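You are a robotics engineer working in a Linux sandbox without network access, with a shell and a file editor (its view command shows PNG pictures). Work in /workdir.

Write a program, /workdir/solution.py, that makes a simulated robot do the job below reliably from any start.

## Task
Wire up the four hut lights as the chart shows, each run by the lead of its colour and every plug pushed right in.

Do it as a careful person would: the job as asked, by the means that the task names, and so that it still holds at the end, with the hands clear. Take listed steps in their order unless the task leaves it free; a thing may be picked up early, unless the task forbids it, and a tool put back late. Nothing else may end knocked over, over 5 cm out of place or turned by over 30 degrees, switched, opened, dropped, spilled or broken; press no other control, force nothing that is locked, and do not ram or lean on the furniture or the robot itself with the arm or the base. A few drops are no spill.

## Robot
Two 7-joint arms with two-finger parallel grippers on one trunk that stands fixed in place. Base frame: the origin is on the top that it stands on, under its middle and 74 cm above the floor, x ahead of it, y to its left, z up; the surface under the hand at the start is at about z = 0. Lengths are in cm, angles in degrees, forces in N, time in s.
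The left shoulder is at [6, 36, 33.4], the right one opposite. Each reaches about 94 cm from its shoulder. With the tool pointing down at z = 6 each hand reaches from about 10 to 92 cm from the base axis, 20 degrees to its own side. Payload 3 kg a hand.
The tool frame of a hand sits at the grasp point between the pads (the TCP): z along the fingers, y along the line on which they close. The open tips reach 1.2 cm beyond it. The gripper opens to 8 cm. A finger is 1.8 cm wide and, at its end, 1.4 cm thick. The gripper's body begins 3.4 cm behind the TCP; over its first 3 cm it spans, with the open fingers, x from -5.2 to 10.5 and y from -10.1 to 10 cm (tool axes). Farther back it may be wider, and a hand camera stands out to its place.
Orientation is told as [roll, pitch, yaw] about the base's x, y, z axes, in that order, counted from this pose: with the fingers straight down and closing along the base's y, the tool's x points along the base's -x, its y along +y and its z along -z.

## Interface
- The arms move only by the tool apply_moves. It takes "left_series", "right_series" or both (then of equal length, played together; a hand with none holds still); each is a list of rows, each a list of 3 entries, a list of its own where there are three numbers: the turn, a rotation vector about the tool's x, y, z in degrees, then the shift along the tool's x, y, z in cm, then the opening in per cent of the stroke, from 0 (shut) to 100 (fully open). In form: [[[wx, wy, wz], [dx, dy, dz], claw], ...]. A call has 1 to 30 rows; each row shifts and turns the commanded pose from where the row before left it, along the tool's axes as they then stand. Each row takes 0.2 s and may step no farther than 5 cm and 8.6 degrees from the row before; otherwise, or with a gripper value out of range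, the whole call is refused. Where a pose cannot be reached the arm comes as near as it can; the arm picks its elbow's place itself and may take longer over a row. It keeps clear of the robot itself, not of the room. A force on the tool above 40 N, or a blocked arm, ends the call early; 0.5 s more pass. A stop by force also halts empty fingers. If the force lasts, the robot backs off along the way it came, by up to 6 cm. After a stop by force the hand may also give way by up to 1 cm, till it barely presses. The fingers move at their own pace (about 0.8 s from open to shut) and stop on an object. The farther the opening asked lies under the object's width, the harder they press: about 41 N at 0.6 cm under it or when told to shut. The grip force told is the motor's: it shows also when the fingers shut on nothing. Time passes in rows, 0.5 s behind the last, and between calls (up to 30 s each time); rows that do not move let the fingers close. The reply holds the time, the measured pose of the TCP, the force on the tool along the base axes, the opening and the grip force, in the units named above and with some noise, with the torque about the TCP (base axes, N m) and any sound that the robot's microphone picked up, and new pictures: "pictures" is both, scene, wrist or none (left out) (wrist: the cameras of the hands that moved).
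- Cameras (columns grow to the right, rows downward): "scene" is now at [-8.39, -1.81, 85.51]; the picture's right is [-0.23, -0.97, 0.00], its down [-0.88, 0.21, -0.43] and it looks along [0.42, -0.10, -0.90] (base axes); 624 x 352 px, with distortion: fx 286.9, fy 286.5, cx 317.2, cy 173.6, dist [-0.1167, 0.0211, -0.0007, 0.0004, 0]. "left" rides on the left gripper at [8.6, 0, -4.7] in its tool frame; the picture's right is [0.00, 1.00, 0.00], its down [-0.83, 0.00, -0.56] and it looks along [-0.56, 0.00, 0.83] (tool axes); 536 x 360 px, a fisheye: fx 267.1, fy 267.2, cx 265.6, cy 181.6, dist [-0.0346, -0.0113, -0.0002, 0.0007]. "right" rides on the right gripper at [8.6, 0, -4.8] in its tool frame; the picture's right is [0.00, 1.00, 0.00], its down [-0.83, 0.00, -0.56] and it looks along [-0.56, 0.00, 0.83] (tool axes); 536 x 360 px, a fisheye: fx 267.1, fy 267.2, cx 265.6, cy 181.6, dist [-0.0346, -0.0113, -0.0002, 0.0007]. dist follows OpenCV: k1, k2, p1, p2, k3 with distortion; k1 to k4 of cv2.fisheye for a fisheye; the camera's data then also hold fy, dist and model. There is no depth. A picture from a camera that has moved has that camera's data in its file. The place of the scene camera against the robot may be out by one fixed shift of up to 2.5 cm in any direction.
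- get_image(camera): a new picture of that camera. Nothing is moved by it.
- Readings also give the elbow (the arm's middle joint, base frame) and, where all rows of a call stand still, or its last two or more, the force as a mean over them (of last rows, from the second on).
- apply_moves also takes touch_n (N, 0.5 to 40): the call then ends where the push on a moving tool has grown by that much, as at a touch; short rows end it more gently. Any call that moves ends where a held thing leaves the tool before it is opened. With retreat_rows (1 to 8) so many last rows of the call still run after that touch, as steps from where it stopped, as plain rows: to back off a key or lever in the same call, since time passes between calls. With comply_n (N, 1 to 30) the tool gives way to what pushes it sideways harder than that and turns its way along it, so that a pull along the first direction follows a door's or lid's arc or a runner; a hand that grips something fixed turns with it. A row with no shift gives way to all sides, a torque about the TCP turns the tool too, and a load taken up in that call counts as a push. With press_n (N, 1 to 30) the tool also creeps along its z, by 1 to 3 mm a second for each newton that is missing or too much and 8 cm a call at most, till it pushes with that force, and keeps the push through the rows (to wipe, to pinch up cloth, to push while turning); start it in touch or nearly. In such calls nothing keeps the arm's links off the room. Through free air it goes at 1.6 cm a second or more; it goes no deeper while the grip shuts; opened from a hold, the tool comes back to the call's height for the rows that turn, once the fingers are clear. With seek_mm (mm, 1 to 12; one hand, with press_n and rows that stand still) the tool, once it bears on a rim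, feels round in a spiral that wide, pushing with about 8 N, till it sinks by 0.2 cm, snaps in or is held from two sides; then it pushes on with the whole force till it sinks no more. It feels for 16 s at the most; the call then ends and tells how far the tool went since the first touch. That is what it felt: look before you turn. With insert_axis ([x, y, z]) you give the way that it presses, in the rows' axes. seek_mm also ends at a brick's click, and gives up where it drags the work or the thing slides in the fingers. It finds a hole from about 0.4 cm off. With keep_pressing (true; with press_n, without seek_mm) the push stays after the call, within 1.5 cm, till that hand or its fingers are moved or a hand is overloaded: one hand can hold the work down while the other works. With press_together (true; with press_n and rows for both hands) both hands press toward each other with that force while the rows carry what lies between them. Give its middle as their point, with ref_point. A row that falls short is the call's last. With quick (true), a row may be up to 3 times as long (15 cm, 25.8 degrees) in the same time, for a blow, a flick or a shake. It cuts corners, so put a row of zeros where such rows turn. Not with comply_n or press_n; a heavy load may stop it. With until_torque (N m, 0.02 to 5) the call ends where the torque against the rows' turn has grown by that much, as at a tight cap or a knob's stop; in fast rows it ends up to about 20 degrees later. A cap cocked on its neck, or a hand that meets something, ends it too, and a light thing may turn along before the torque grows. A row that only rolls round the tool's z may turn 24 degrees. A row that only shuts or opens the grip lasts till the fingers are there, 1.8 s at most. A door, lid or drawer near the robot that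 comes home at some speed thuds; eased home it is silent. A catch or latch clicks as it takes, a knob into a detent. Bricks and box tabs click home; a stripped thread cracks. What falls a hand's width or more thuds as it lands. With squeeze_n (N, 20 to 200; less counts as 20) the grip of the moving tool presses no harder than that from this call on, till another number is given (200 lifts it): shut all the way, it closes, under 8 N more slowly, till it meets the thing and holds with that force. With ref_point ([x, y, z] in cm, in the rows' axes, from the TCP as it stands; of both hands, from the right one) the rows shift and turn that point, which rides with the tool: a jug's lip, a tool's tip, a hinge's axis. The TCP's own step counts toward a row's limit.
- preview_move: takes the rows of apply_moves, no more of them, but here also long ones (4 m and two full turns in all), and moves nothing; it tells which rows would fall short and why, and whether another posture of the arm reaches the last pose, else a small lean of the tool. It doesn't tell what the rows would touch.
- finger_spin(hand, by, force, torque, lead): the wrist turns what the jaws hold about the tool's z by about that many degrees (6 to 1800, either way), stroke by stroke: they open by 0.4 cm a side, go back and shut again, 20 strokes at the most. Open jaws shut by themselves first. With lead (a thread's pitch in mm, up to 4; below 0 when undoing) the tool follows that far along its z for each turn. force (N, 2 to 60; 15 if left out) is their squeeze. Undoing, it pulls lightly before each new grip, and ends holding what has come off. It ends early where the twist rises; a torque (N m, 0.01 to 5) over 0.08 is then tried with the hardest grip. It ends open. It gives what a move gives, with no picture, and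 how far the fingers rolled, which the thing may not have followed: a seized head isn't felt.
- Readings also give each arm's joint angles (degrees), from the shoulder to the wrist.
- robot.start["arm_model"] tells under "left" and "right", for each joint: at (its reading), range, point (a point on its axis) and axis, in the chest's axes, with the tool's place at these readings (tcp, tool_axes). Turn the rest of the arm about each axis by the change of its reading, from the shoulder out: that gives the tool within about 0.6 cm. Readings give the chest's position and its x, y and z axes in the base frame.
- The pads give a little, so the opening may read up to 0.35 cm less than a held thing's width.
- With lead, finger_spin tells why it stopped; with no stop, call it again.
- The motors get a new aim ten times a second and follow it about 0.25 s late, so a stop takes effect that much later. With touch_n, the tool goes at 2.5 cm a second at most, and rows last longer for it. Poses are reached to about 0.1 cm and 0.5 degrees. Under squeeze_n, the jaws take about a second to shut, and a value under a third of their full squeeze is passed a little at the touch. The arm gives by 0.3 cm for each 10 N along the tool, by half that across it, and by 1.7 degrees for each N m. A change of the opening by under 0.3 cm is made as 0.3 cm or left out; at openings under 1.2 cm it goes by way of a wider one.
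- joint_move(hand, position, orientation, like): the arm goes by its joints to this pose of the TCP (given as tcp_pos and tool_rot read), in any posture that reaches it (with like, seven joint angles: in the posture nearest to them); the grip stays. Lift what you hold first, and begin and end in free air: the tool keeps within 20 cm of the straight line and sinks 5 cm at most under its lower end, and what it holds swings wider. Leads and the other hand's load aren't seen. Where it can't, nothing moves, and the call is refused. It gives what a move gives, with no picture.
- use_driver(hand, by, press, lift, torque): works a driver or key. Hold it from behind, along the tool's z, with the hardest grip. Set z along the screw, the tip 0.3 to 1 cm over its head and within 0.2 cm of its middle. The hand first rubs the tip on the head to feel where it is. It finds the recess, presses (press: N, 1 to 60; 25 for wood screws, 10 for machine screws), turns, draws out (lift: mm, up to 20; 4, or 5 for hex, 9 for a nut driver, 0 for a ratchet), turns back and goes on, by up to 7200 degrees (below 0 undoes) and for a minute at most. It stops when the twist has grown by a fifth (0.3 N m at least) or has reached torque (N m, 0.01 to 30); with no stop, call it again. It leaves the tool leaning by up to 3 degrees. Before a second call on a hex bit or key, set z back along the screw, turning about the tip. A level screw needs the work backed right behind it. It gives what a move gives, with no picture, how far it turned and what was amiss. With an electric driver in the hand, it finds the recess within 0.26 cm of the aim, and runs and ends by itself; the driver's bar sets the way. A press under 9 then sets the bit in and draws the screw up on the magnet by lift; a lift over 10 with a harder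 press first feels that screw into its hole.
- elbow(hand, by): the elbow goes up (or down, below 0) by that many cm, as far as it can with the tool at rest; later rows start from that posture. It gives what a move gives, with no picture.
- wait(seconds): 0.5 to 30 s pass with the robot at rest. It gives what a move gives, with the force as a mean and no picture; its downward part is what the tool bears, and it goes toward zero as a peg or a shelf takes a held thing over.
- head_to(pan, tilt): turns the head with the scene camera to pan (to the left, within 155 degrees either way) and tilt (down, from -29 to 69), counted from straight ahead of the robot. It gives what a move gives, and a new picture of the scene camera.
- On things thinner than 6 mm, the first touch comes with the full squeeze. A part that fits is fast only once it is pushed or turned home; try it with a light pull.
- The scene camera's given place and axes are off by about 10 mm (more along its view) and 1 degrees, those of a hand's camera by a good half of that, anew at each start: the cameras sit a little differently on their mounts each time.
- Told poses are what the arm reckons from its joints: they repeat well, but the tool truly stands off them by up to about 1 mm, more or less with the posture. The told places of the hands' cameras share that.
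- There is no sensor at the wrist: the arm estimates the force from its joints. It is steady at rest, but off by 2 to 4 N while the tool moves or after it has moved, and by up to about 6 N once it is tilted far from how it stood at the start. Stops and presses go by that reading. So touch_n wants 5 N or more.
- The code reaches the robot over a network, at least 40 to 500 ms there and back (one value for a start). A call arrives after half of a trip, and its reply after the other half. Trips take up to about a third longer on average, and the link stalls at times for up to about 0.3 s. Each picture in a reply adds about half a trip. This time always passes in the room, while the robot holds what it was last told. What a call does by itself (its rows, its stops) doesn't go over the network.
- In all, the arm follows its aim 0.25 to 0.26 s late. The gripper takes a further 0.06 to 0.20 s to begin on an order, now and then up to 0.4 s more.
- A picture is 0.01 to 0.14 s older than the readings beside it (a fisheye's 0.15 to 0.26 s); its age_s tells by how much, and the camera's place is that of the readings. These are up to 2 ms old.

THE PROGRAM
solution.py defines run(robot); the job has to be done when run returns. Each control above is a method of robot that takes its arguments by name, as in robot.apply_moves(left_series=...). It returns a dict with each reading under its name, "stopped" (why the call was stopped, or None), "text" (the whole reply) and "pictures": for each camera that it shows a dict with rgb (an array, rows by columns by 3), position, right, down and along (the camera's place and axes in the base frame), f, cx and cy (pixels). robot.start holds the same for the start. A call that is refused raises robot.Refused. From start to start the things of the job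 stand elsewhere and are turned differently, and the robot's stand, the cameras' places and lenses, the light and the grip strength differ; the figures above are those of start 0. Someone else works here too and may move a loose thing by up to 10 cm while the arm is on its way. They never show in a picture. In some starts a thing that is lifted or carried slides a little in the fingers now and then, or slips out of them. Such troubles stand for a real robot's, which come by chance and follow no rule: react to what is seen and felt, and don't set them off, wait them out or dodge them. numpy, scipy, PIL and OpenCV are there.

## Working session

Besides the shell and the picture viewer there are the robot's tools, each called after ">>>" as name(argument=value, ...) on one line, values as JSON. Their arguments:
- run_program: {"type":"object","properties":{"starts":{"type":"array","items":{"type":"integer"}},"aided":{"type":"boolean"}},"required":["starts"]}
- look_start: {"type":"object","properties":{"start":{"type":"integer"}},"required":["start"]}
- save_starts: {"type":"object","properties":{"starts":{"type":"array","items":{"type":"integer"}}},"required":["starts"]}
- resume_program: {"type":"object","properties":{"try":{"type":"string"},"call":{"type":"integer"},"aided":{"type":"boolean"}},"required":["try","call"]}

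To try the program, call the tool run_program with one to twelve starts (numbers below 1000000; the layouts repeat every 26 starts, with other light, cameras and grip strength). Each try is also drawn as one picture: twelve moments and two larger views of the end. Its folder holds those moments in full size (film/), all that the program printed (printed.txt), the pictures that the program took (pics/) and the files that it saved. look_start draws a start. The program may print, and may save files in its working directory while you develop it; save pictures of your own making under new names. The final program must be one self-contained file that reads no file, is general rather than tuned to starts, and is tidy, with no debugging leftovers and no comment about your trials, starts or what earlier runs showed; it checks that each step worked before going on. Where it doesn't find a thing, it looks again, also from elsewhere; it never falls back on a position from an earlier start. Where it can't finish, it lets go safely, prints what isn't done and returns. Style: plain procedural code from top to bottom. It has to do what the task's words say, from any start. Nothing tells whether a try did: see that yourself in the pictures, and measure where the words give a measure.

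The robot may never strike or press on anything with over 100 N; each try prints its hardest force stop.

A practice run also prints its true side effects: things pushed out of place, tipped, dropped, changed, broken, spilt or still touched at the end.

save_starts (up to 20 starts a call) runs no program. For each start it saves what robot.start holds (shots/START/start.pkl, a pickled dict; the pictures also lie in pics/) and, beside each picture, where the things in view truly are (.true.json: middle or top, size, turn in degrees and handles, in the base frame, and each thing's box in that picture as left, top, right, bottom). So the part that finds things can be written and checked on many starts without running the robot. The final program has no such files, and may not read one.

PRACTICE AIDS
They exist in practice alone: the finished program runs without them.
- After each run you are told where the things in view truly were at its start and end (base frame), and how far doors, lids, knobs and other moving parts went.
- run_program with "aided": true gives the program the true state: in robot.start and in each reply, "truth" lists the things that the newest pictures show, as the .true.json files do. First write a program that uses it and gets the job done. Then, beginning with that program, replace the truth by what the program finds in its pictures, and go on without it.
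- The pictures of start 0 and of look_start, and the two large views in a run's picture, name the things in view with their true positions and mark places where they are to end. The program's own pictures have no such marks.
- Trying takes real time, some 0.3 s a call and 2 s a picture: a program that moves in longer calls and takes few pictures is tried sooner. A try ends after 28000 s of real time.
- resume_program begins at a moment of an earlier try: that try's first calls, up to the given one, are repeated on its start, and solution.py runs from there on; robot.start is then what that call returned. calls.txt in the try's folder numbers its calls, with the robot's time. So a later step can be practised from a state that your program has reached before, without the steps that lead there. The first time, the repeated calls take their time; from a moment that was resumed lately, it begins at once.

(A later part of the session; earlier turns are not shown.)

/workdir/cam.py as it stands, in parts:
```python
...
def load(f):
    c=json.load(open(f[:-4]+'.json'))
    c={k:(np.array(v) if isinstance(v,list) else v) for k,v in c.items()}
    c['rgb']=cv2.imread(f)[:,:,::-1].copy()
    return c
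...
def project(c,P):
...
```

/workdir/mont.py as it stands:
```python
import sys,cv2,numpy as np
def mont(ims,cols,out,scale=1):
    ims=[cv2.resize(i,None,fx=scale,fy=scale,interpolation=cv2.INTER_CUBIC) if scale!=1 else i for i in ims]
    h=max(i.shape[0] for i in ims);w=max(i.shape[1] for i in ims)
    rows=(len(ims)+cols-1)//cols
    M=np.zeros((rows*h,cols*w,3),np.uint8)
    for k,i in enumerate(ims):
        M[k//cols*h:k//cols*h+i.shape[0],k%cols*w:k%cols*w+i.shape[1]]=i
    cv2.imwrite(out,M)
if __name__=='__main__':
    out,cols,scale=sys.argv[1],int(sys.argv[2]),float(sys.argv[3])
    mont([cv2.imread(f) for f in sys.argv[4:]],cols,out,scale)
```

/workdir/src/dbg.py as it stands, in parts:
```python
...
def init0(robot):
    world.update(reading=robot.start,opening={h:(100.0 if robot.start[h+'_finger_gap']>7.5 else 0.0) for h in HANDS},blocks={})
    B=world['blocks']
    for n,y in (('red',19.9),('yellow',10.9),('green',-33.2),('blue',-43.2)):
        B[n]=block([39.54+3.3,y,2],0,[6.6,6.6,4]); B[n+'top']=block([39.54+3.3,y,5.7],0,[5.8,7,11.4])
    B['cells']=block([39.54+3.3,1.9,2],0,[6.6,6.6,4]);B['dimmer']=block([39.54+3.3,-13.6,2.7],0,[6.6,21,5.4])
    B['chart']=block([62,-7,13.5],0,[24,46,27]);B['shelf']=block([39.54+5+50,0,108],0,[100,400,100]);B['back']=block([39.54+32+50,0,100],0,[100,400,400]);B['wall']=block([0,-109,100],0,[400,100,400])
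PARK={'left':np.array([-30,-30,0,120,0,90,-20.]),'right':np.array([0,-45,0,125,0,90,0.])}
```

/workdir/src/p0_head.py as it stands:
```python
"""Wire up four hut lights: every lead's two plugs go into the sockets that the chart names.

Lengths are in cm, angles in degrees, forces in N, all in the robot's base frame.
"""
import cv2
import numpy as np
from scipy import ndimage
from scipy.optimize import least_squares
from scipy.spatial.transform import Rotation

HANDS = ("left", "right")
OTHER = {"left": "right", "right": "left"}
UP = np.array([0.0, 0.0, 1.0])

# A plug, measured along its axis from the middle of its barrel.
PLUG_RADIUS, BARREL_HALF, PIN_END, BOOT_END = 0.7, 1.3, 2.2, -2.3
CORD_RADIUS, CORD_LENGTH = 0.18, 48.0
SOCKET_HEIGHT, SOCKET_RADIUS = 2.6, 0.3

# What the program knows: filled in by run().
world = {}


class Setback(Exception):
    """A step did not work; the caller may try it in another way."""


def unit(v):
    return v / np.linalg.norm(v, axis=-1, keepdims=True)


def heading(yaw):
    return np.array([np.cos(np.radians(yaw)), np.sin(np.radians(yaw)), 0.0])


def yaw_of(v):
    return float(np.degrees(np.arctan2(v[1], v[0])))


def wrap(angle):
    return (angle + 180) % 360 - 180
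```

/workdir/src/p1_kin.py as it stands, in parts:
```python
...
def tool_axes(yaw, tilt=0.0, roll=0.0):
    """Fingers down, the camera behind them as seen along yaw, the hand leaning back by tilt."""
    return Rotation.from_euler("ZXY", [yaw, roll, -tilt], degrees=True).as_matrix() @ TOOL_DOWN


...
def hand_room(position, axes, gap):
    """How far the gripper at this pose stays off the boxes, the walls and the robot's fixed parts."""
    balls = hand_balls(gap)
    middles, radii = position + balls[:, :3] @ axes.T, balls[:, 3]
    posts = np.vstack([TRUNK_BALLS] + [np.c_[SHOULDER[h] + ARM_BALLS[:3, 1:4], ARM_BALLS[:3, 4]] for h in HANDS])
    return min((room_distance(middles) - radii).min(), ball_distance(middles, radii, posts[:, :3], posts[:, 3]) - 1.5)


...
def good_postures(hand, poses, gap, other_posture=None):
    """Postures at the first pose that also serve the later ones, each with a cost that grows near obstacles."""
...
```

```bash
cd /workdir && cat src/p2_move.py src/dbg.py ex_ins.py && cat cam.py ba.py show.py
```

```text
# ---------------------------------------------------------------- moving

def note(reply):
    """Keep the readings of a reply."""
    if "left_tcp_pos" in reply:
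        world["reading"] = reply
    return reply


def reading(hand, name):
    return np.array(world["reading"][f"{hand}_{name}"], float)


def joints(hand):
    return reading(hand, "joint angles")


def finger_gap(hand):
    return float(reading(hand, "finger_gap"))


def tool_pose(hand):
    axes = Rotation.from_euler("xyz", reading(hand, "tool_rot"), degrees=True).as_matrix() @ TOOL_DOWN
    return reading(hand, "tcp_pos"), axes


def play(robot, hand, rows, **options):
    """Play rows of (turn, shift) with the opening that this hand was last given."""
    series = [[[float(v) for v in turn], [float(v) for v in shift], world["opening"][hand]] for turn, shift in rows]
    return note(robot.apply_moves(**{f"{hand}_series": series}, **options))


def set_fingers(robot, hand, gap):
    world["opening"][hand] = float(np.clip(gap / 0.08, 0, 100))
    play(robot, hand, [(np.zeros(3), np.zeros(3))])


def glide(robot, hand, position, axes=None, step=2.0, **options):
    """Move the tool in a straight line; tells whether it got there."""
    start, now = tool_pose(hand)
    turn = Rotation.from_matrix(now.T @ (now if axes is None else axes)).as_rotvec(degrees=True)
    count = int(min(30, max(np.linalg.norm(position - start) / step, np.linalg.norm(turn) / 6) + 1))
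    rows = []
    for _ in range(count):
        rows.append((turn / count, now.T @ (position - start) / count))
        now = now @ Rotation.from_rotvec(turn / count, degrees=True).as_matrix()
    reply = play(robot, hand, rows, **options)
    return not reply["stopped"] and np.linalg.norm(tool_pose(hand)[0] - position) < 0.5


def follow(robot, hand, route):
    """Take the arm through the postures of a route; tells whether it got through."""
    for posture in route:
        axes, origins = link_frames(hand, posture)
        angles = Rotation.from_matrix(axes[0, 6] @ TOOL_DOWN).as_euler("xyz", degrees=True)
        try:
            reply = note(robot.joint_move(hand=hand, position=origins[0, 6].tolist(), orientation=angles.tolist(),
                                          like=posture.tolist()))
        except robot.Refused as why:
            print("DBG refused", hand, posture.round(), clearances(hand, posture, 2).round(1), why)
            return False
        if reply["stopped"] or abs(joints(hand) - posture).max() > 15:
            print("DBG follow", hand, posture.round(), joints(hand), reply["stopped"])
            return False
    return True


def travel(robot, hand, goals, costs, carrying=False):
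    """Take the arm through free air to one of the goal postures."""
    for _ in range(4):
        route = plan_travel(hand, joints(hand), goals, costs, finger_gap(hand), carrying) if len(goals) else None
        if not route:
            break
        if follow(robot, hand, route):
            return
        costs = costs + 2.0 * (abs(goals - route[-1]).max(1) < 25)
    raise Setback(f"the {hand} arm found no way")


def go(robot, hand, poses, carrying=False):
    """Travel to the first of these tool poses, in a posture that also serves the others."""
    travel(robot, hand, *good_postures(hand, poses, finger_gap(hand)), carrying)


# ---- debugging helpers
import pickle, time
np.set_printoptions(precision=2, suppress=True, linewidth=200)
NSNAP=[0]
def snap(robot,cam,name=''):
    r=robot.get_image(camera=cam)
    pickle.dump({'pic':r['pictures'][cam],'truth':r.get('truth'),'last':{k:v for k,v in world['reading'].items() if k!='pictures'}},open(f's{NSNAP[0]:03d}_{cam}{name}.pkl','wb'))
    NSNAP[0]+=1
    return r
def extra(r): return [l for l in r['text'].split('\n') if l.split(':')[0] not in r or l.startswith(('left hand','right hand'))]
def st(h,tag=''):
    r=world['reading']
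    print(tag,'t',r['t'],h,r[h+'_tcp_pos'],r[h+'_tool_rot'],'F',r[h+'_contact_force'],r.get(h+'_mean force'),'M',r[h+'_moment'],'gap',r[h+'_finger_gap'],'J',r[h+'_joint angles'],[l for l in r['text'].split('\n') if not l.startswith(('t:','left_','right_','chest','head','left joints','right joints'))])
def init0(robot):
    world.update(reading=robot.start,opening={h:(100.0 if robot.start[h+'_finger_gap']>7.5 else 0.0) for h in HANDS},blocks={})
    B=world['blocks']
    for n,y in (('red',19.9),('yellow',10.9),('green',-33.2),('blue',-43.2)):
        B[n]=block([39.54+3.3,y,2],0,[6.6,6.6,4]); B[n+'top']=block([39.54+3.3,y,5.7],0,[5.8,7,11.4])
    B['cells']=block([39.54+3.3,1.9,2],0,[6.6,6.6,4]);B['dimmer']=block([39.54+3.3,-13.6,2.7],0,[6.6,21,5.4])
    B['chart']=block([62,-7,13.5],0,[24,46,27]);B['shelf']=block([39.54+5+50,0,108],0,[100,400,100]);B['back']=block([39.54+32+50,0,100],0,[100,400,400]);B['wall']=block([0,-109,100],0,[400,100,400])
PARK={'left':np.array([-30,-30,0,120,0,90,-20.]),'right':np.array([0,-45,0,125,0,90,0.])}
def run(robot):
    init0(robot)
    t0=time.time()
    glide(robot,'left',np.array([45,5,36.]),step=4)
    travel(robot,'left',PARK['left'][None],np.zeros(1)); st('left')
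    h='right'
    R=tool_axes(90,30); P=np.array([26.1,8.9+.1-.7,1.85])
    go(robot,h,[(P+[0,0,6],R),(P,R)]); st(h,'hover')
    set_fingers(robot,h,2.4)
    glide(robot,h,P+[0,0,1],R); st(h)
    glide(robot,h,P-[0,0,1],R,touch_n=5); st(h,'touch'); snap(robot,h)
    glide(robot,h,tool_pose(h)[0]+[0,0,.1],R); st(h)
    set_fingers(robot,h,0); st(h,'shut'); snap(robot,h)
    zg=tool_pose(h)[0][2]
    glide(robot,h,P+[0,0,6],R); st(h,'lift')
    R=tool_axes(0,30); T=np.array([39.54-1.3-.7,10.91,2.6+zg-.7])
    go(robot,h,[(T+[-4,0,4],R),(T+[-1.3,0,0],R),(T,R)],True); st(h,'pre'); snap(robot,h)
    glide(robot,h,T+[-1.4,0,0],R); st(h)
    glide(robot,h,T+[-1.4,0,0],R); st(h); snap(robot,h)
    ax=(R.T@[1,0,0]).tolist()
    play(robot,h,[(np.zeros(3),np.zeros(3))]*3,press_n=20,seek_mm=4,insert_axis=ax); st(h,'seek'); snap(robot,h)
    note(robot.wait(seconds=.5)); st(h,'wait')
    set_fingers(robot,h,2.6); st(h,'open'); print(snap(robot,h)['truth'][1:3])
    glide(robot,h,T+[-2,0,4],R); st(h); print(snap(robot,h)['truth'][1:3])
    R=tool_axes(50,20)
    go(robot,h,[(T+[-4,-4,5],R)]); st(h); print(snap(robot,h)['truth'][1:3])
    print('real',time.time()-t0)
import numpy as np, cv2, json, pickle
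def load(f):
    c=json.load(open(f[:-4]+'.json'))
    c={k:(np.array(v) if isinstance(v,list) else v) for k,v in c.items()}
    c['rgb']=cv2.imread(f)[:,:,::-1].copy()
    return c
def axes(c): return np.array([c['right'],c['down'],c['along']])
def project(c,P):
    q=(np.asarray(P,float)-c['position'])@axes(c).T
    k=c['dist']
    if c['model']=='fisheye':
        r=np.hypot(q[...,0],q[...,1])+1e-12; t=np.arctan2(r,q[...,2]); t2=t*t
        s=t*(1+t2*(k[0]+t2*(k[1]+t2*(k[2]+t2*k[3]))))/r
        x,y=q[...,0]*s,q[...,1]*s
    else:
        a,b=q[...,0]/q[...,2],q[...,1]/q[...,2]; r2=a*a+b*b
        s=1+r2*(k[0]+r2*(k[1]+r2*k[4]))
        x=a*s+2*k[2]*a*b+k[3]*(r2+2*a*a); y=b*s+k[2]*(r2+2*b*b)+2*k[3]*a*b
    return np.stack([c['cx']+c['f']*x,c['cy']+c['fy']*y],-1)
def ray(c,uv):
    uv=np.asarray(uv,float); x=(uv[...,0]-c['cx'])/c['f']; y=(uv[...,1]-c['cy'])/c['fy']; k=c['dist']
    if c['model']=='fisheye':
        d=np.hypot(x,y)+1e-12; t=d.copy()
        for _ in range(12):
            t2=t*t; t=d/(1+t2*(k[0]+t2*(k[1]+t2*(k[2]+t2*k[3]))))
        q=np.stack([x/d*np.sin(t),y/d*np.sin(t),np.cos(t)],-1)
    else:
        a,b=x.copy(),y.copy()
        for _ in range(15):
            r2=a*a+b*b; s=1+r2*(k[0]+r2*(k[1]+r2*k[4]))
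            a,b=(x-2*k[2]*a*b-k[3]*(r2+2*a*a))/s,(y-k[2]*(r2+2*b*b)-2*k[3]*a*b)/s
        q=np.stack([a,b,np.ones_like(a)],-1); q/=np.linalg.norm(q,axis=-1,keepdims=True)
    return q@axes(c)
def onz(c,uv,z):
    d=ray(c,uv); return c['position']+d*((z-c['position'][2])/d[...,2])[...,None]
def tri(obs):
    A=np.zeros((3,3));b=np.zeros(3)
    for c,uv in obs:
        d=ray(c,uv);M=np.eye(3)-np.outer(d,d);A+=M;b+=M@c['position']
    P=np.linalg.solve(A,b)
    return P,[round(float(np.linalg.norm(project(c,P)-uv)),1) for c,uv in obs]
from cam import *
from ik import rpy2R
import glob,sys
from scipy.optimize import least_squares
from scipy.spatial.transform import Rotation as Rot
np.set_printoptions(precision=3,suppress=True,linewidth=200)
def moved(c,e):
    A=axes(c);B=Rot.from_rotvec(e[3:6],degrees=True).as_matrix()@A
    d=dict(c);d['position']=c['position']+e[:3]@A;d['right'],d['down'],d['along']=B
    if len(e)>6: d['f']=c['f']+e[6];d['fy']=c['fy']+e[6];d['cx']=c['cx']+e[7];d['cy']=c['cy']+e[8]
    return d
def feats(c):
    g=cv2.cvtColor(c['rgb'],cv2.COLOR_RGB2GRAY)
    g=cv2.resize(g,None,fx=2,fy=2,interpolation=cv2.INTER_CUBIC)
    k,d=cv2.SIFT_create(contrastThreshold=.02,enable_precise_upscale=True).detectAndCompute(g,None)
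    return (np.array([p.pt for p in k])+.5)/2-.5,d
def epi(a,b,ua,ub):
    ra,rb=ray(a,ua),ray(b,ub);t=b['position']-a['position']
    n=np.cross(ra,t);m=np.cross(rb,t)
    return (n*rb).sum(-1)/np.sqrt((n*n).sum(-1)+(m*m).sum(-1))*267
def calib(C,intr=False):
    F=[feats(c) for c in C];M=[]
    for i in range(len(C)):
        for j in range(i):
            m=[(a.queryIdx,a.trainIdx) for a,b in cv2.BFMatcher().knnMatch(F[i][1],F[j][1],k=2) if a.distance<.7*b.distance]
            if len(m)<5: continue
            m=np.array(m);ua,ub=F[i][0][m[:,0]],F[j][0][m[:,1]]
            ok=(abs(epi(C[i],C[j],ua,ub))<5)&(np.linalg.norm(ua-ub,axis=1)>3)
            M.append((i,j,ua[ok],ub[ok]))
    def res(e):
        D=[moved(c,e) for c in C]
        return np.concatenate([epi(D[i],D[j],a,b) for i,j,a,b in M]+[e[:6]*.3])
    s=least_squares(res,np.zeros(9 if intr else 6),loss='cauchy',f_scale=.4)
    r=res(s.x);print(len(r),'med',np.median(abs(r)),'e',s.x,'sd',np.sqrt(np.diag(np.linalg.inv(s.jac.T@s.jac)))*.4)
    return s.x
if __name__=='__main__':
    C=[load(f) for f in sorted(glob.glob('runs/005_start0/pics/*left.png'))[1:12]+sorted(glob.glob('runs/003_start0/pics/*left.png'))+sorted(glob.glob('runs/007_start0/pics/*left.png'))[1:]]
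    e=calib(C);calib(C,True);calib(C[:10])
    np.save('e0_left.npy',e)
    C=[load(f) for f in sorted(glob.glob('runs/007_start0/pics/*right.png'))[:4]+sorted(glob.glob('runs/007_start0/pics/*right.png'))[8:10]+sorted(glob.glob('runs/003_start0/pics/*right.png'))[1:3]+sorted(glob.glob('runs/004_start0/pics/*right.png'))[1:2]]
    e=calib(C);np.save('e0_right.npy',e)
import sys,cv2,numpy as np
from mont import mont
out,cols,scale=sys.argv[1],int(sys.argv[2]),float(sys.argv[3])
ims=[]
for f in sys.argv[4:]:
    i=cv2.imread(f)
    if 'scene' not in f and 'film' not in f: i=i[::-1,::-1].copy()
    i=cv2.resize(i,None,fx=scale,fy=scale,interpolation=cv2.INTER_CUBIC)
    cv2.putText(i,f.split('/')[-1][:-4],(4,16),0,.55,(255,0,255),2)
    ims.append(i)
mont(ims,cols,out)
```

View /workdir/start0/pics/000_scene.png

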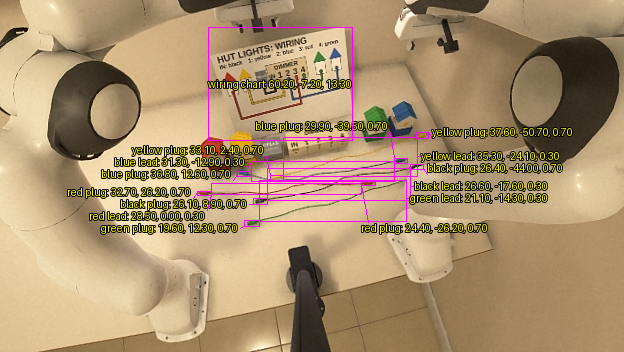

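```bash
cd /workdir && ls shots/0 shots/0/pics v runs/011_start0 runs/011_start0/pics && cat shots/0/pics/000_scene.true.json | head -c 3000; echo; python -c "
import pickle
for s in range(26):
    d=pickle.load(open(f'shots/{s}/start.pkl','rb'))
    print(s,d['left_tcp_pos'],d['left_tool_rot'],d['right_tcp_pos'],d['right_tool_rot'],d.get('head pan, tilt'), list(d['pictures'].keys()))
print(d.keys()); print({k:v for k,v in d['pictures']['left'].items() if k!='rgb'})
"
```

```text
runs/011_start0:
calls.txt
film
film.png
pics
printed.txt
s000_right.pkl
s001_right.pkl
s002_right.pkl
s003_right.pkl
s004_right.pkl
s005_right.pkl
s006_right.pkl
s007_right.pkl
solution.py

runs/011_start0/pics:
000_left.json
000_left.png
000_right.json
000_right.png
000_scene.json
000_scene.png
015_right.json
015_right.png
018_right.json
018_right.png
024_right.json
024_right.png
027_right.json
027_right.png
030_right.json
030_right.png
033_right.json
033_right.png
035_right.json
035_right.png
038_right.json
038_right.png

shots/0:
pics
start.pkl

shots/0/pics:
000_left.json
000_left.png
000_left.true.json
000_right.json
000_right.png
000_right.true.json
000_scene.json
000_scene.png
000_scene.true.json

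v:
a.png
b.png
{"time_s": 0.0, "things": [{"name": "black lead", "centre": [26.6, -17.6, 0.3], "corners": [[26.0, 6.8, 0.7], [26.4, -41.9, 0.7], [26.4, -41.9, 0.7], [26.0, 6.8, 0.7]], "top_z": 0.7, "box": [267, 168, 410, 200]}, {"name": "black plug", "centre": [26.1, 8.9, 0.7], "size": [1.4, 1.4, 4.6], "yaw": 180.0, "tilt": 90, "foot_top_z": [-0.1, 1.5], "box": [253, 198, 267, 204]}, {"name": "black plug", "centre": [26.4, -44.0, 0.7], "size": [1.4, 1.4, 4.6], "yaw": -1.0, "tilt": 90, "foot_top_z": [-0.1, 1.5], "box": [410, 164, 423, 169]}, {"name": "yellow lead", "centre": [35.3, -24.1, 0.3], "corners": [[33.3, 0.3, 0.7], [37.5, -48.6, 0.7], [37.5, -48.6, 0.7], [33.3, 0.3, 0.7]], "top_z": 0.7, "box": [283, 137, 417, 176]}, {"name": "yellow plug", "centre": [33.1, 2.4, 0.7], "size": [1.4, 1.4, 4.6], "yaw": 3.0, "tilt": 90, "foot_top_z": [0.0, 1.4], "box": [270, 175, 283, 180]}, {"name": "yellow plug", "centre": [37.6, -50.7, 0.7], "size": [1.4, 1.4, 4.6], "yaw": -173.0, "tilt": 90, "foot_top_z": [0.0, 1.4], "box": [416, 132, 428, 138]}, {"name": "blue lead", "centre": [31.3, -12.9, 0.3], "corners": [[30.0, -37.4, 0.7], [30.0, -37.4, 0.7], [35.8, 10.7, 0.7], [35.8, 10.7, 0.7]], "top_z": 0.7, "box": [251, 161, 394, 181]}, {"name": "blue plug", "centre": [36.8, 12.6, 0.7], "size": [1.4, 1.4, 4.6], "yaw": 157.0, "tilt": 90, "foot_top_z": [0.0, 1.4], "box": [237, 171, 251, 176]}, {"name": "blue plug", "centre": [29.9, -39.5, 0.7], "size": [1.4, 1.4, 4.6], "yaw": -21.0, "tilt": 90, "foot_top_z": [0.0, 1.4], "box": [394, 158, 407, 163]}, {"name": "red lead", "centre": [28.5, 0.0, 0.3], "corners": [[24.7, -24.1, 0.7], [24.7, -24.1, 0.7], [32.3, 24.1, 0.7], [32.3, 24.1, 0.7]], "top_z": 0.7, "box": [211, 183, 361, 194]}, {"name": "red plug", "centre": [32.7, 26.2, 0.7], "size": [1.4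, 1.4, 4.6], "yaw": -26.0, "tilt": 90, "foot_top_z": [0.0, 1.4], "box": [197, 191, 211, 195]}, {"name": "red plug", "centre": [24.4, -26.2, 0.7], "size": [1.4, 1.4, 4.6], "yaw": 178.0, "tilt": 90, "foot_top_z": [0.0, 1.4], "box": [361, 180, 375, 185]}, {"name": "green lead", "centre": [21.1, -14.3, 0.3], "corners": [[19.8, 10.2, 0.7], [22.5, -38.7, 0.7], [22.5, -38.7, 0.7], [19.8, 10.2, 0.7]], "top_z": 0.7, "box": [259, 180, 406, 221]}, {"name": "green plug", "centre": [19.6, 12.3, 0.7], "size": [1.4, 1.4, 4.6], "yaw": -2.0, "tilt": 90, "foot_top_z": [0.0, 1.4], "box": [244, 220, 259, 226]}, {"name": "green plug", "centre": [22.6, -40.8, 0.7], "size": [1.4, 1.4, 4.6], "yaw": -171.0, "tilt": 90, "foot_top_z": [0.0, 1.4]}, {"name": "wiring chart", "centre": [60.2, -7.2, 13.3], "size": [42.0, 19.3, 26.5], "yaw": -85.0, "tilt": 0, "foot_top_z": [0.0, 26.5], "box": [208, 27, 352, 140]}]}
0 [62.51, -1.17, 34.9] [0.0, 0.0, 0.0] [48.08, -45.01, 33.08] [0.0, 0.0, 0.1] [-13.3, 64.7] ['scene', 'right', 'left']
1 [62.21, 0.36, 30.78] [0.0, 0.0, 0.0] [36.63, -42.32, 28.4] [0.0, 0.0, 0.1] [-19.2, 66.2] ['scene', 'right', 'left']
2 [57.0, -0.21, 33.23] [0.0, 0.0, 0.0] [41.2, -42.32, 34.93] [-0.1, 0.0, 0.1] [-15.4, 63.4] ['scene', 'right', 'left']
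3 [55.78, -4.51, 32.03] [0.0, 0.0, 0.0] [38.9, -43.13, 29.5] [0.0, 0.0, 0.0] [1.9, 64.3] ['scene', 'right', 'left']
4 [48.47, -1.63, 32.18] [0.1, 0.1, 0.0] [46.61, -45.54, 30.79] [0.0, 0.0, 0.0] [-15.0, 66.1] ['scene', 'right', 'left']
5 [55.81, -4.44, 26.67] [0.0, 0.0, 0.0] [38.12, -37.58, 26.57] [0.0, 0.0, 0.0] [-4.7, 64.5] ['scene', 'right', 'left']
6 [61.92, -1.62, 29.16] [0.0, 0.0, -0.1] [43.83, -41.97, 34.68] [0.0, 0.0, 0.0] [-25.3, 65.9] ['scene', 'right', 'left']
7 [61.06, 1.69, 33.45] [0.0, 0.0, 0.1] [35.87, -36.77, 33.62] [0.0, 0.1, -0.1] [-17.7, 64.0] ['scene', 'right', 'left']
8 [59.53, 3.01, 35.51] [0.0, 0.0, 0.0] [41.88, -34.95, 27.3] [-0.2, 0.2, 0.0] [-7.4, 64.4] ['scene', 'right', 'left']
9 [60.84, 8.06, 26.73] [0.0, 0.0, 0.0] [54.35, -41.2, 30.46] [0.0, 0.0, 0.1] [-8.5, 65.9] ['scene', 'right', 'left']
10 [48.53, 0.43, 35.88] [0.0, 0.0, 0.1] [35.42, -43.23, 33.57] [0.1, 0.0, 0.0] [-12.8, 64.9] ['scene', 'right', 'left']
11 [48.41, 2.82, 35.31] [0.0, 0.0, 0.0] [48.11, -47.52, 32.62] [0.0, 0.0, 0.0] [-13.6, 65.0] ['scene', 'right', 'left']
12 [55.69, -5.13, 34.55] [0.0, 0.0, -0.1] [47.12, -45.12, 29.78] [0.0, 0.1, 0.0] [-6.6, 64.7] ['scene', 'right', 'left']
13 [48.51, -0.43, 30.76] [0.0, 0.0, 0.0] [33.43, -47.04, 27.31] [0.0, 0.0, 0.0] [-30.4, 57.8] ['scene', 'right', 'left']
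14 [60.9, -3.83, 35.26] [0.0, 0.0, 0.0] [29.12, -45.14, 32.91] [0.0, -0.1, 0.1] [-9.6, 63.9] ['scene', 'right', 'left']
15 [52.0, 1.98, 33.46] [-0.1, 0.0, 0.1] [48.86, -44.43, 33.81] [0.0, 0.0, 0.0] [-12.5, 66.1] ['scene', 'right', 'left']
16 [58.49, 0.69, 36.29] [0.0, 0.0, 0.0] [45.51, -46.09, 27.27] [0.0, 0.0, 0.0] [-16.2, 65.4] ['scene', 'right', 'left']
17 [55.77, -5.06, 34.85] [0.0, 0.0, 0.1] [33.03, -41.07, 34.3] [0.1, 0.0, 0.0] [-8.0, 62.0] ['scene', 'right', 'left']
18 [58.5, -6.93, 29.17] [0.0, 0.0, 0.0] [31.56, -36.85, 35.57] [0.0, 0.0, 0.0] [-13.4, 60.4] ['scene', 'right', 'left']
19 [54.13, 10.73, 28.19] [0.0, 0.1, -0.1] [43.07, -35.82, 32.98] [0.0, -0.1, 0.2] [-9.7, 64.9] ['scene', 'right', 'left']
20 [55.81, -4.46, 29.6] [0.0, 0.0, 0.0] [42.0, -45.25, 30.84] [0.0, 0.0, 0.0] [-9.3, 63.8] ['scene', 'right', 'left']
21 [51.74, -6.51, 35.68] [0.0, 0.0, 0.1] [46.51, -48.48, 30.24] [0.0, 0.0, 0.0] [-36.2, 65.7] ['scene', 'right', 'left']
22 [59.5, -2.46, 36.44] [0.0, 0.0, 0.1] [35.5, -43.26, 29.4] [0.0, 0.0, 0.2] [-21.3, 61.6] ['scene', 'right', 'left']
23 [52.97, -4.47, 30.88] [0.0, 0.0, 0.0] [36.09, -47.44, 32.17] [0.0, 0.0, 0.1] [-16.8, 66.1] ['scene', 'right', 'left']
24 [65.85, 0.97, 29.18] [0.0, 0.0, 0.1] [36.34, -46.38, 32.83] [0.0, 0.1, 0.0] [-8.2, 63.3] ['scene', 'right', 'left']
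25 [56.04, 2.76, 29.08] [0.1, -0.1, 0.1] [33.63, -34.97, 35.27] [0.0, 0.0, 0.0] [-14.4, 65.6] ['scene', 'right', 'left']
dict_keys(['stopped', 'text', 't', 'left_tcp_pos', 'left_tool_rot', 'left_contact_force', 'left_moment', 'left_finger_gap', 'left_gripper_force', 'left_joint angles', 'left_elbow', 'right_tcp_pos', 'right_tool_rot', 'right_contact_force', 'right_moment', 'right_finger_gap', 'right_gripper_force', 'right_joint angles', 'right_elbow', 'chest position', 'chest axes', 'head pan, tilt', 'pictures', 'arm_model'])
{'position': array([47.44,  2.7 , 33.81]), 'right': array([-0.0013,  1.    ,  0.0012]), 'down': array([8.257e-01, 4.000e-04, 5.641e-01]), 'along': array([ 0.5641,  0.0017, -0.8257]), 'f': 267.1, 'cx': 265.6, 'cy': 181.6, 'fy': 267.2, 'dist': array([-0.0346, -0.0113, -0.0002,  0.0007]), 'model': 'fisheye', 'age_s': 0.183}
```

```bash
cd /workdir && cat > lay.py <<'EOF'
import json,glob,numpy as np,cv2
from cam import *
from mont import mont
def truth(s):
    T={}
    for f in glob.glob(f'shots/{s}/pics/*.true.json'):
        for t in json.load(open(f))['things']:
            T[(t['name'],tuple(t['centre']))]=t
    return list(T.values())
if __name__=='__main__':
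    ims=[]
    for s in range(26):
        c=load(f'shots/{s}/pics/000_scene.png')
        k=5
        X,Y=np.meshgrid(np.arange(55,0,-1/k),np.arange(40,-66,-1/k),indexing='ij')
        uv=project(c,np.stack([X,Y,0*X+.3],-1)).astype(np.float32)
        im=cv2.remap(c['rgb'],uv[...,0],uv[...,1],cv2.INTER_CUBIC)[:,:,::-1].copy()
        col={'black':(0,0,0),'red':(0,0,255),'green':(0,200,0),'blue':(255,0,0),'yellow':(0,255,255)}
        for t in truth(s):
            if 'plug' in t['name']:
                p=(int((40-t['centre'][1])*k),int((55-t['centre'][0])*k))
                cv2.circle(im,p,9,col[t['name'].split()[0]],2)
        cv2.putText(im,str(s),(4,20),0,.7,(255,0,255),2)
        ims.append(im)
    mont(ims[:15],3,'v/a.png'); mont(ims[15:],3,'v/b.png')
EOF
python lay.py
```

```text
(no output)
```

View /workdir/v/a.png

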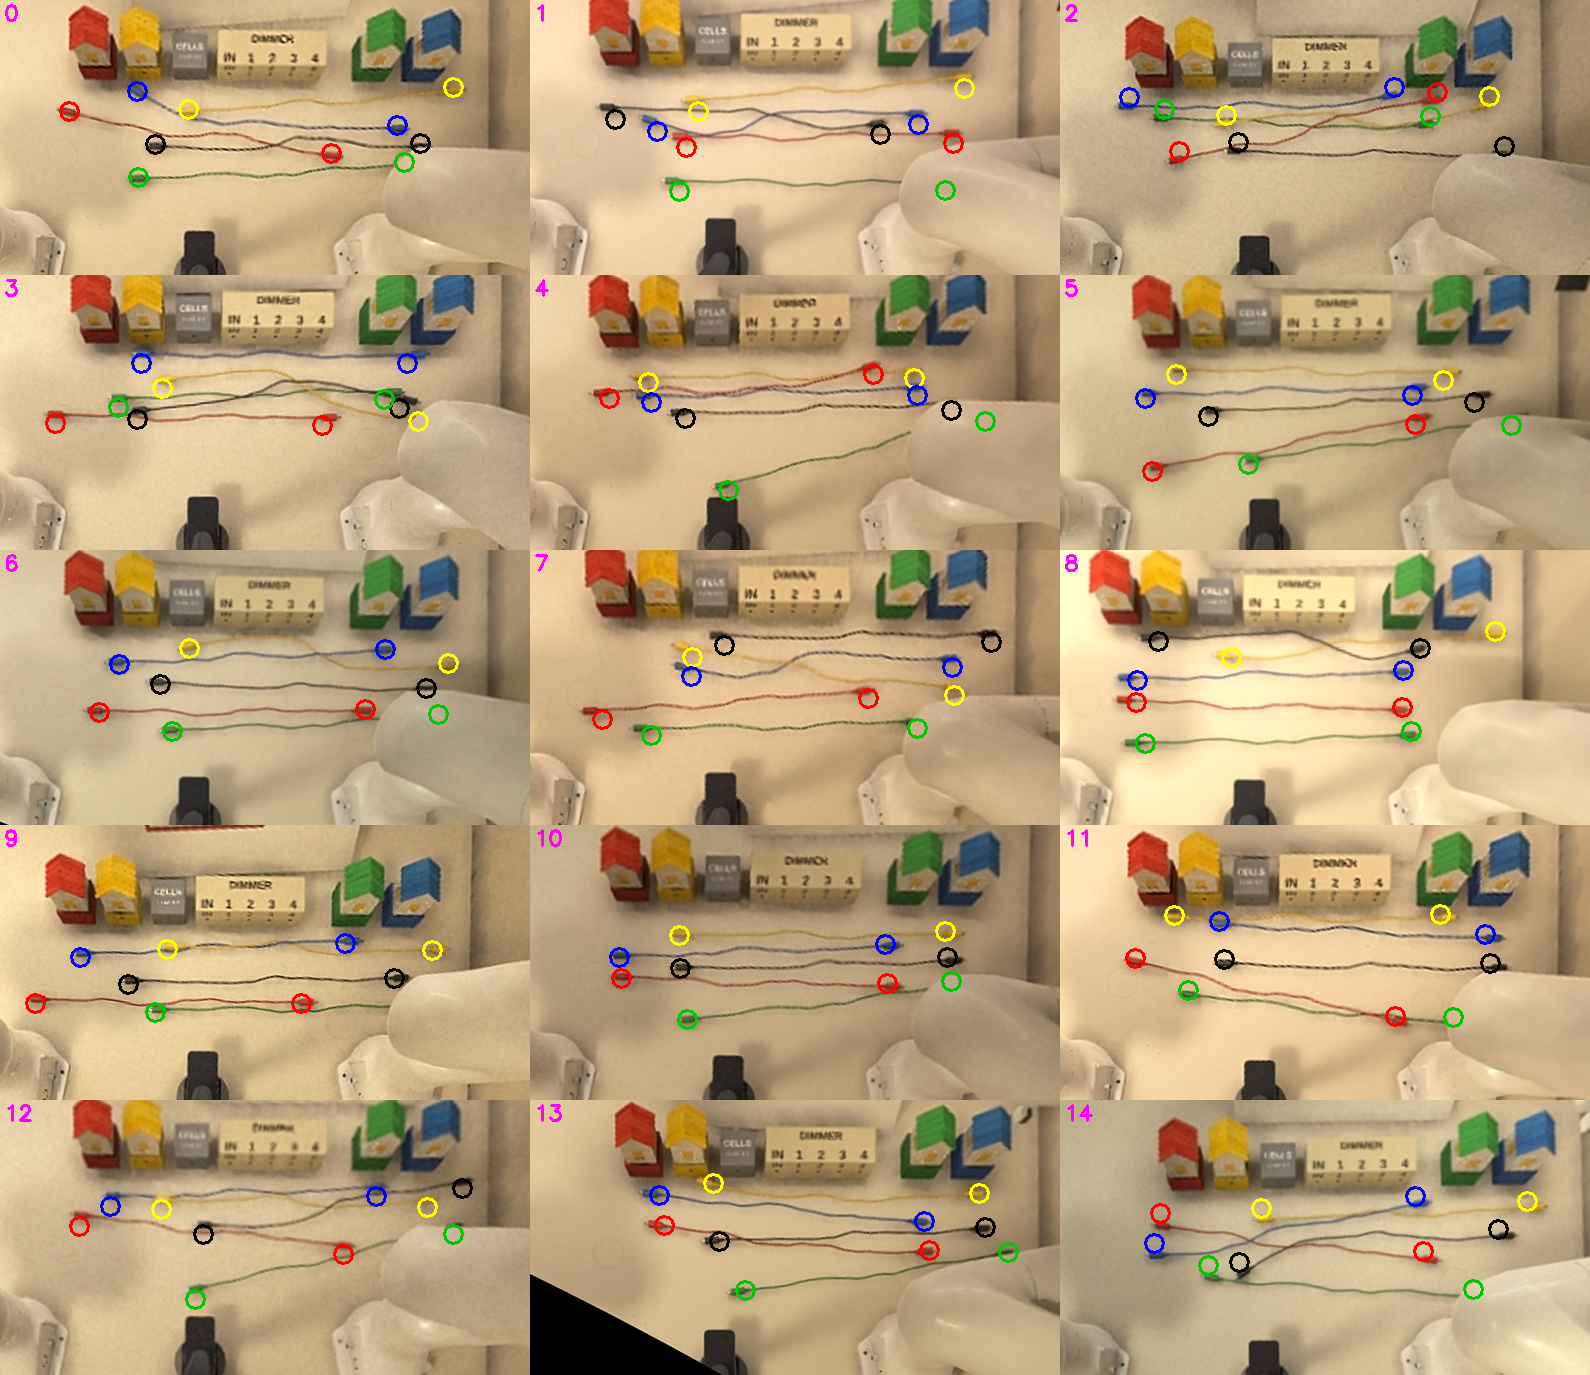

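View /workdir/v/b.png

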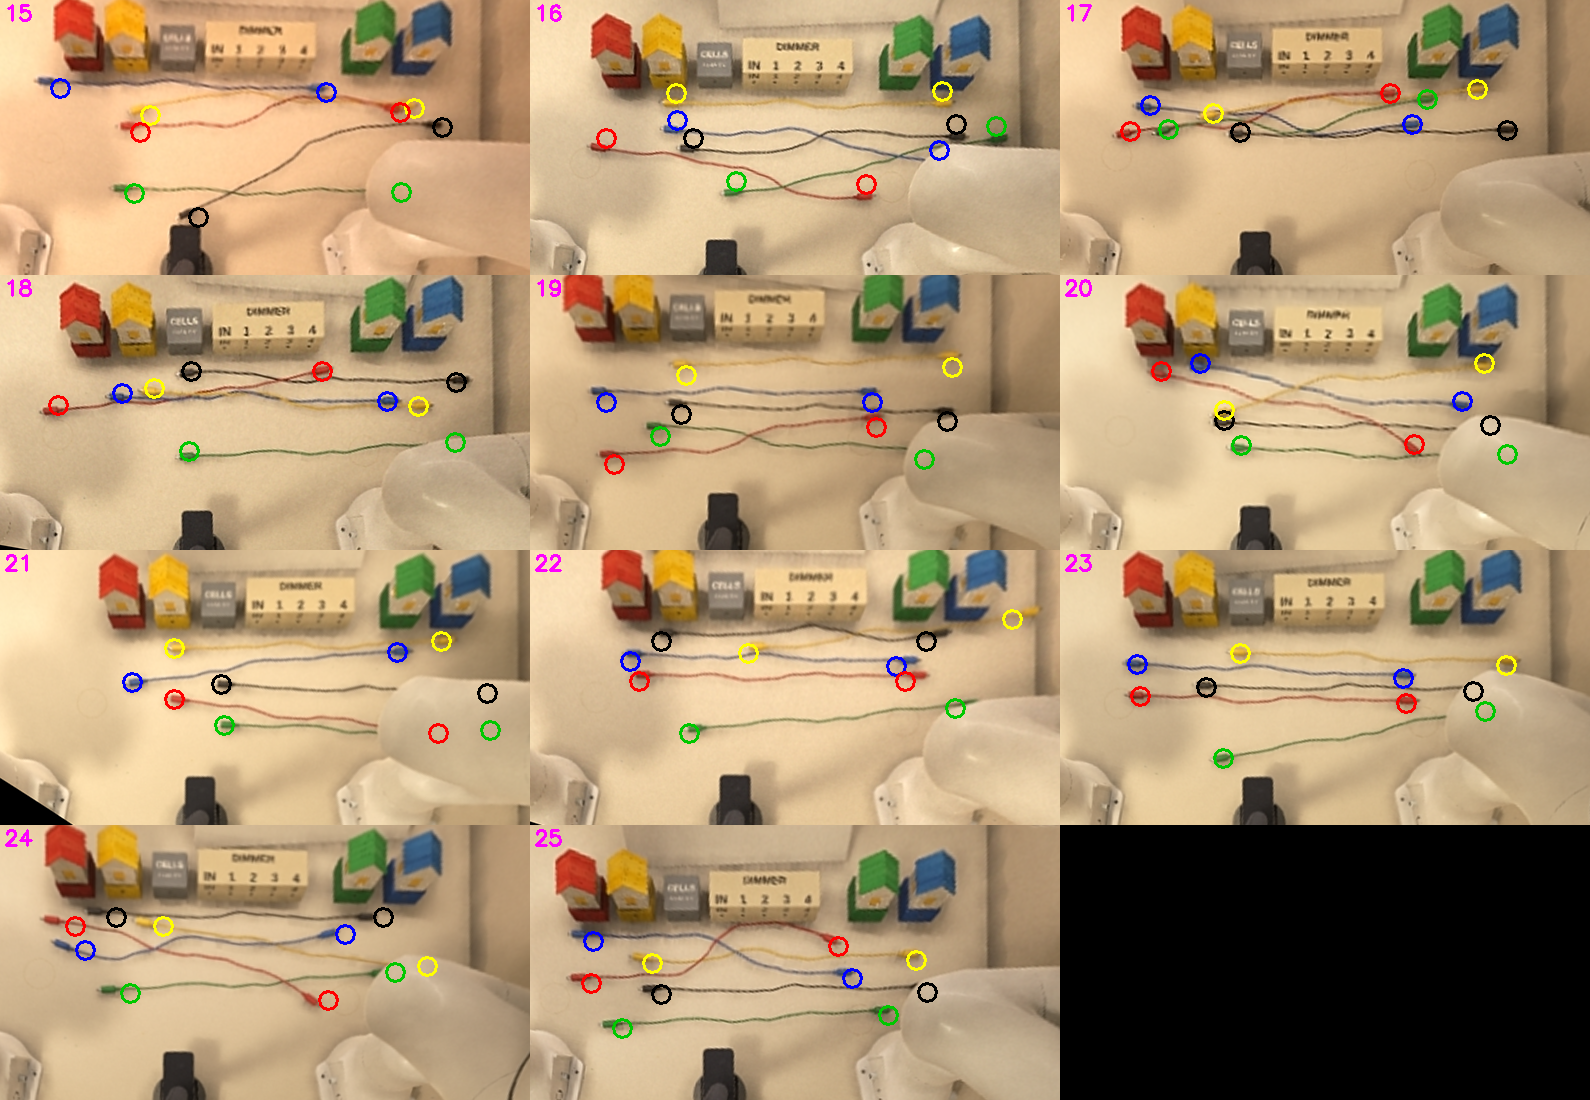

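```bash
cd /workdir && cat > feas.py <<'EOF'
import time,sys
exec(open('src/p0_head.py').read()+open('src/p1_kin.py').read()+open('src/p2_move.py').read()+open('src/dbg.py').read())
class R_: start=pickle.load(open('shots/0/start.pkl','rb'))
init0(R_)
t0=time.time()
for h in HANDS:
  o=PARK[OTHER[h]]
  for tilt in (30,):
    print(h,'tilt',tilt,'columns y=35..-55')
    for yaw in (0,45,90,135,180,-135,-90,-45):
        rows=[]
        for x in (32,28,24,20,16):
            s=''
            for y in range(35,-56,-5):
                R=tool_axes(yaw,tilt);P=np.array([x,y,1.5])-.7*heading(yaw)
                if hand_room(P,R,2.4)<.2: s+='#';continue
                q,c=good_postures(h,[(P+[0,0,5],R),(P,R)],2.4,o)
                s+='.' if not len(q) else 'O' if c.min()<.5 else 'o'
            rows.append(s)
        print(f'{yaw:5d}',' | '.join(rows))
  for face,dy in ((39.5,0),):
    for y in (20,11,2,-5.6,-21.6,-33,-43):
        R=tool_axes(0,30);P=np.array([face-2,y,3.4])
        q,c=good_postures(h,[(P+[-4,0,4],R),(P,R)],2.4,o);print(y,len(q),c.min().round(2) if len(q) else None,q[c.argmin()].round() if len(q) else '')
print(time.time()-t0)
EOF
python feas.py
```

```text
left tilt 30 columns y=35..-55
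    0 ..OOOOo..ooooo.o.## | #..oOO.....o..#..## | ##.oOO.......###### | ###.oo.#....####### | ####o#####.########
   45 OOoOOOOOOOoo.....## | .ooOOOOOOOoo.....## | ##.oOOOOOo..####.## | ###.Oo.##..######## | ###.o####..########
   90 .################## | oooooOOOOOOOo....## | #oOOOOOOOOOOo##..## | ##oOOOooOOOo####.## | ##.OO###oo.#####.##
  135 o################## | Oo.....OOOOO.....## | oOOOOOOOOOOOOo...## | .ooOOOOOOOOO.#...## | #.oOOooOOOO#####.##
  180 o.################# | O.################# | OOOOOOOOOOOOOOO..## | oooOOOOOOOOOOOO..## | #o.ooOOOOOOOOo##.##
 -135 OO################# | OO.....oOOOOO.....# | oooooOOOOOOOOOOoo.# | o#oOOOOOOOOOOOO.#.# | ####OOOOooOOOo#####
  -90 OOO##########O####. | OOOOooooOOOOOOooo.. | ##ooOOOOOOOOOO###o. | ###..OOoooOOO#####. | ####.oo###OOO#####.
  -45 ooooOOOOOOOOOOOOO.# | ....oOOOOOOOOOoo..# | ###..oOOOOOOo####.# | ####.o##.oOO####### | ####.o####oo#######
20 26 0.22 [  73.    4.  -44.  162. -135.   16. -197.]
11 103 0.13 [ 106.   20.  -63.  152. -118.    4. -194.]
2 30 0.47 [ 83.  30.  -9. 137. 102. -25. -29.]
-5.6 32 0.56 [111.  31. -51. 142. -40.   6. 106.]
-21.6 13 0.3 [ 84.  37. -17. 112. -40.  28. 106.]
-33 14 0.41 [ 72.  51.   0.  82. -43.  45. 103.]
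-43 0 None 
right tilt 30 columns y=35..-55
    0 ...oooo.oOOOo....## | #..o.....OOo..#..## | ##.......OOo.###### | ###....#..o.####### | ####.#####.########
   45 OOOOOOOOOoOooooo.## | .OOOOOOOOoo......## | ##oOOOOOOo..####.## | ###oOo.##o.######## | ###oo####o.########
   90 .################## | OooooOOOOOOo.....## | #OOOOOOOOOo..##..## | ##OOOOooOO..####.## | ##OOO###oo.#####.##
  135 o################## | Oo.....OOOOo.....## | OOOOOOOOOOOo.ooo.## | OOOOOOOOOOOoo#...## | #oOOOooOOOO#####.##
  180 ..################# | O.################# | OOOOOOOOOOOOoo.oo## | OOOOOOOOOOOoo...o## | #oOOOOOOOOOo..##.##
 -135 ..################# | .......oOOOOo.....# | .OoOOOOOOOOOOo...o# | .#.OOOOOOOOOo..o#o# | ####OOOOooOo..#####
  -90 ..O##########o####. | ...OooooOOOOOoooooo | ##.oOOOOOOOOoo###oo | ###..oOooOOo.#####. | ####..o###oo.#####.
  -45 ...ooOOOOOOOoOOo.o# | .....OOOOOOooo....# | ###..oOOOOOoo####.# | ####..##.oo.####### | ####..####o.#######
20 14 0.38 [ 87.  36. -21. 115. -40.  26. 106.]
11 16 0.46 [ 99.  30. -37. 132. -43.  15. 109.]
2 43 0.5 [ 86.  34. -11. 125. 119. -27. -47.]
-5.6 116 0.28 [105.  30. -30. 149.  87. -15.  -8.]
-21.6 21 0.23 [  61.    3.  -35.  163. -138.   17. -197.]
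-33 0 None 
-43 15 0.94 [   5.   -0.  -18.  166.  158.   17. -170.]
27.3103985786438
```

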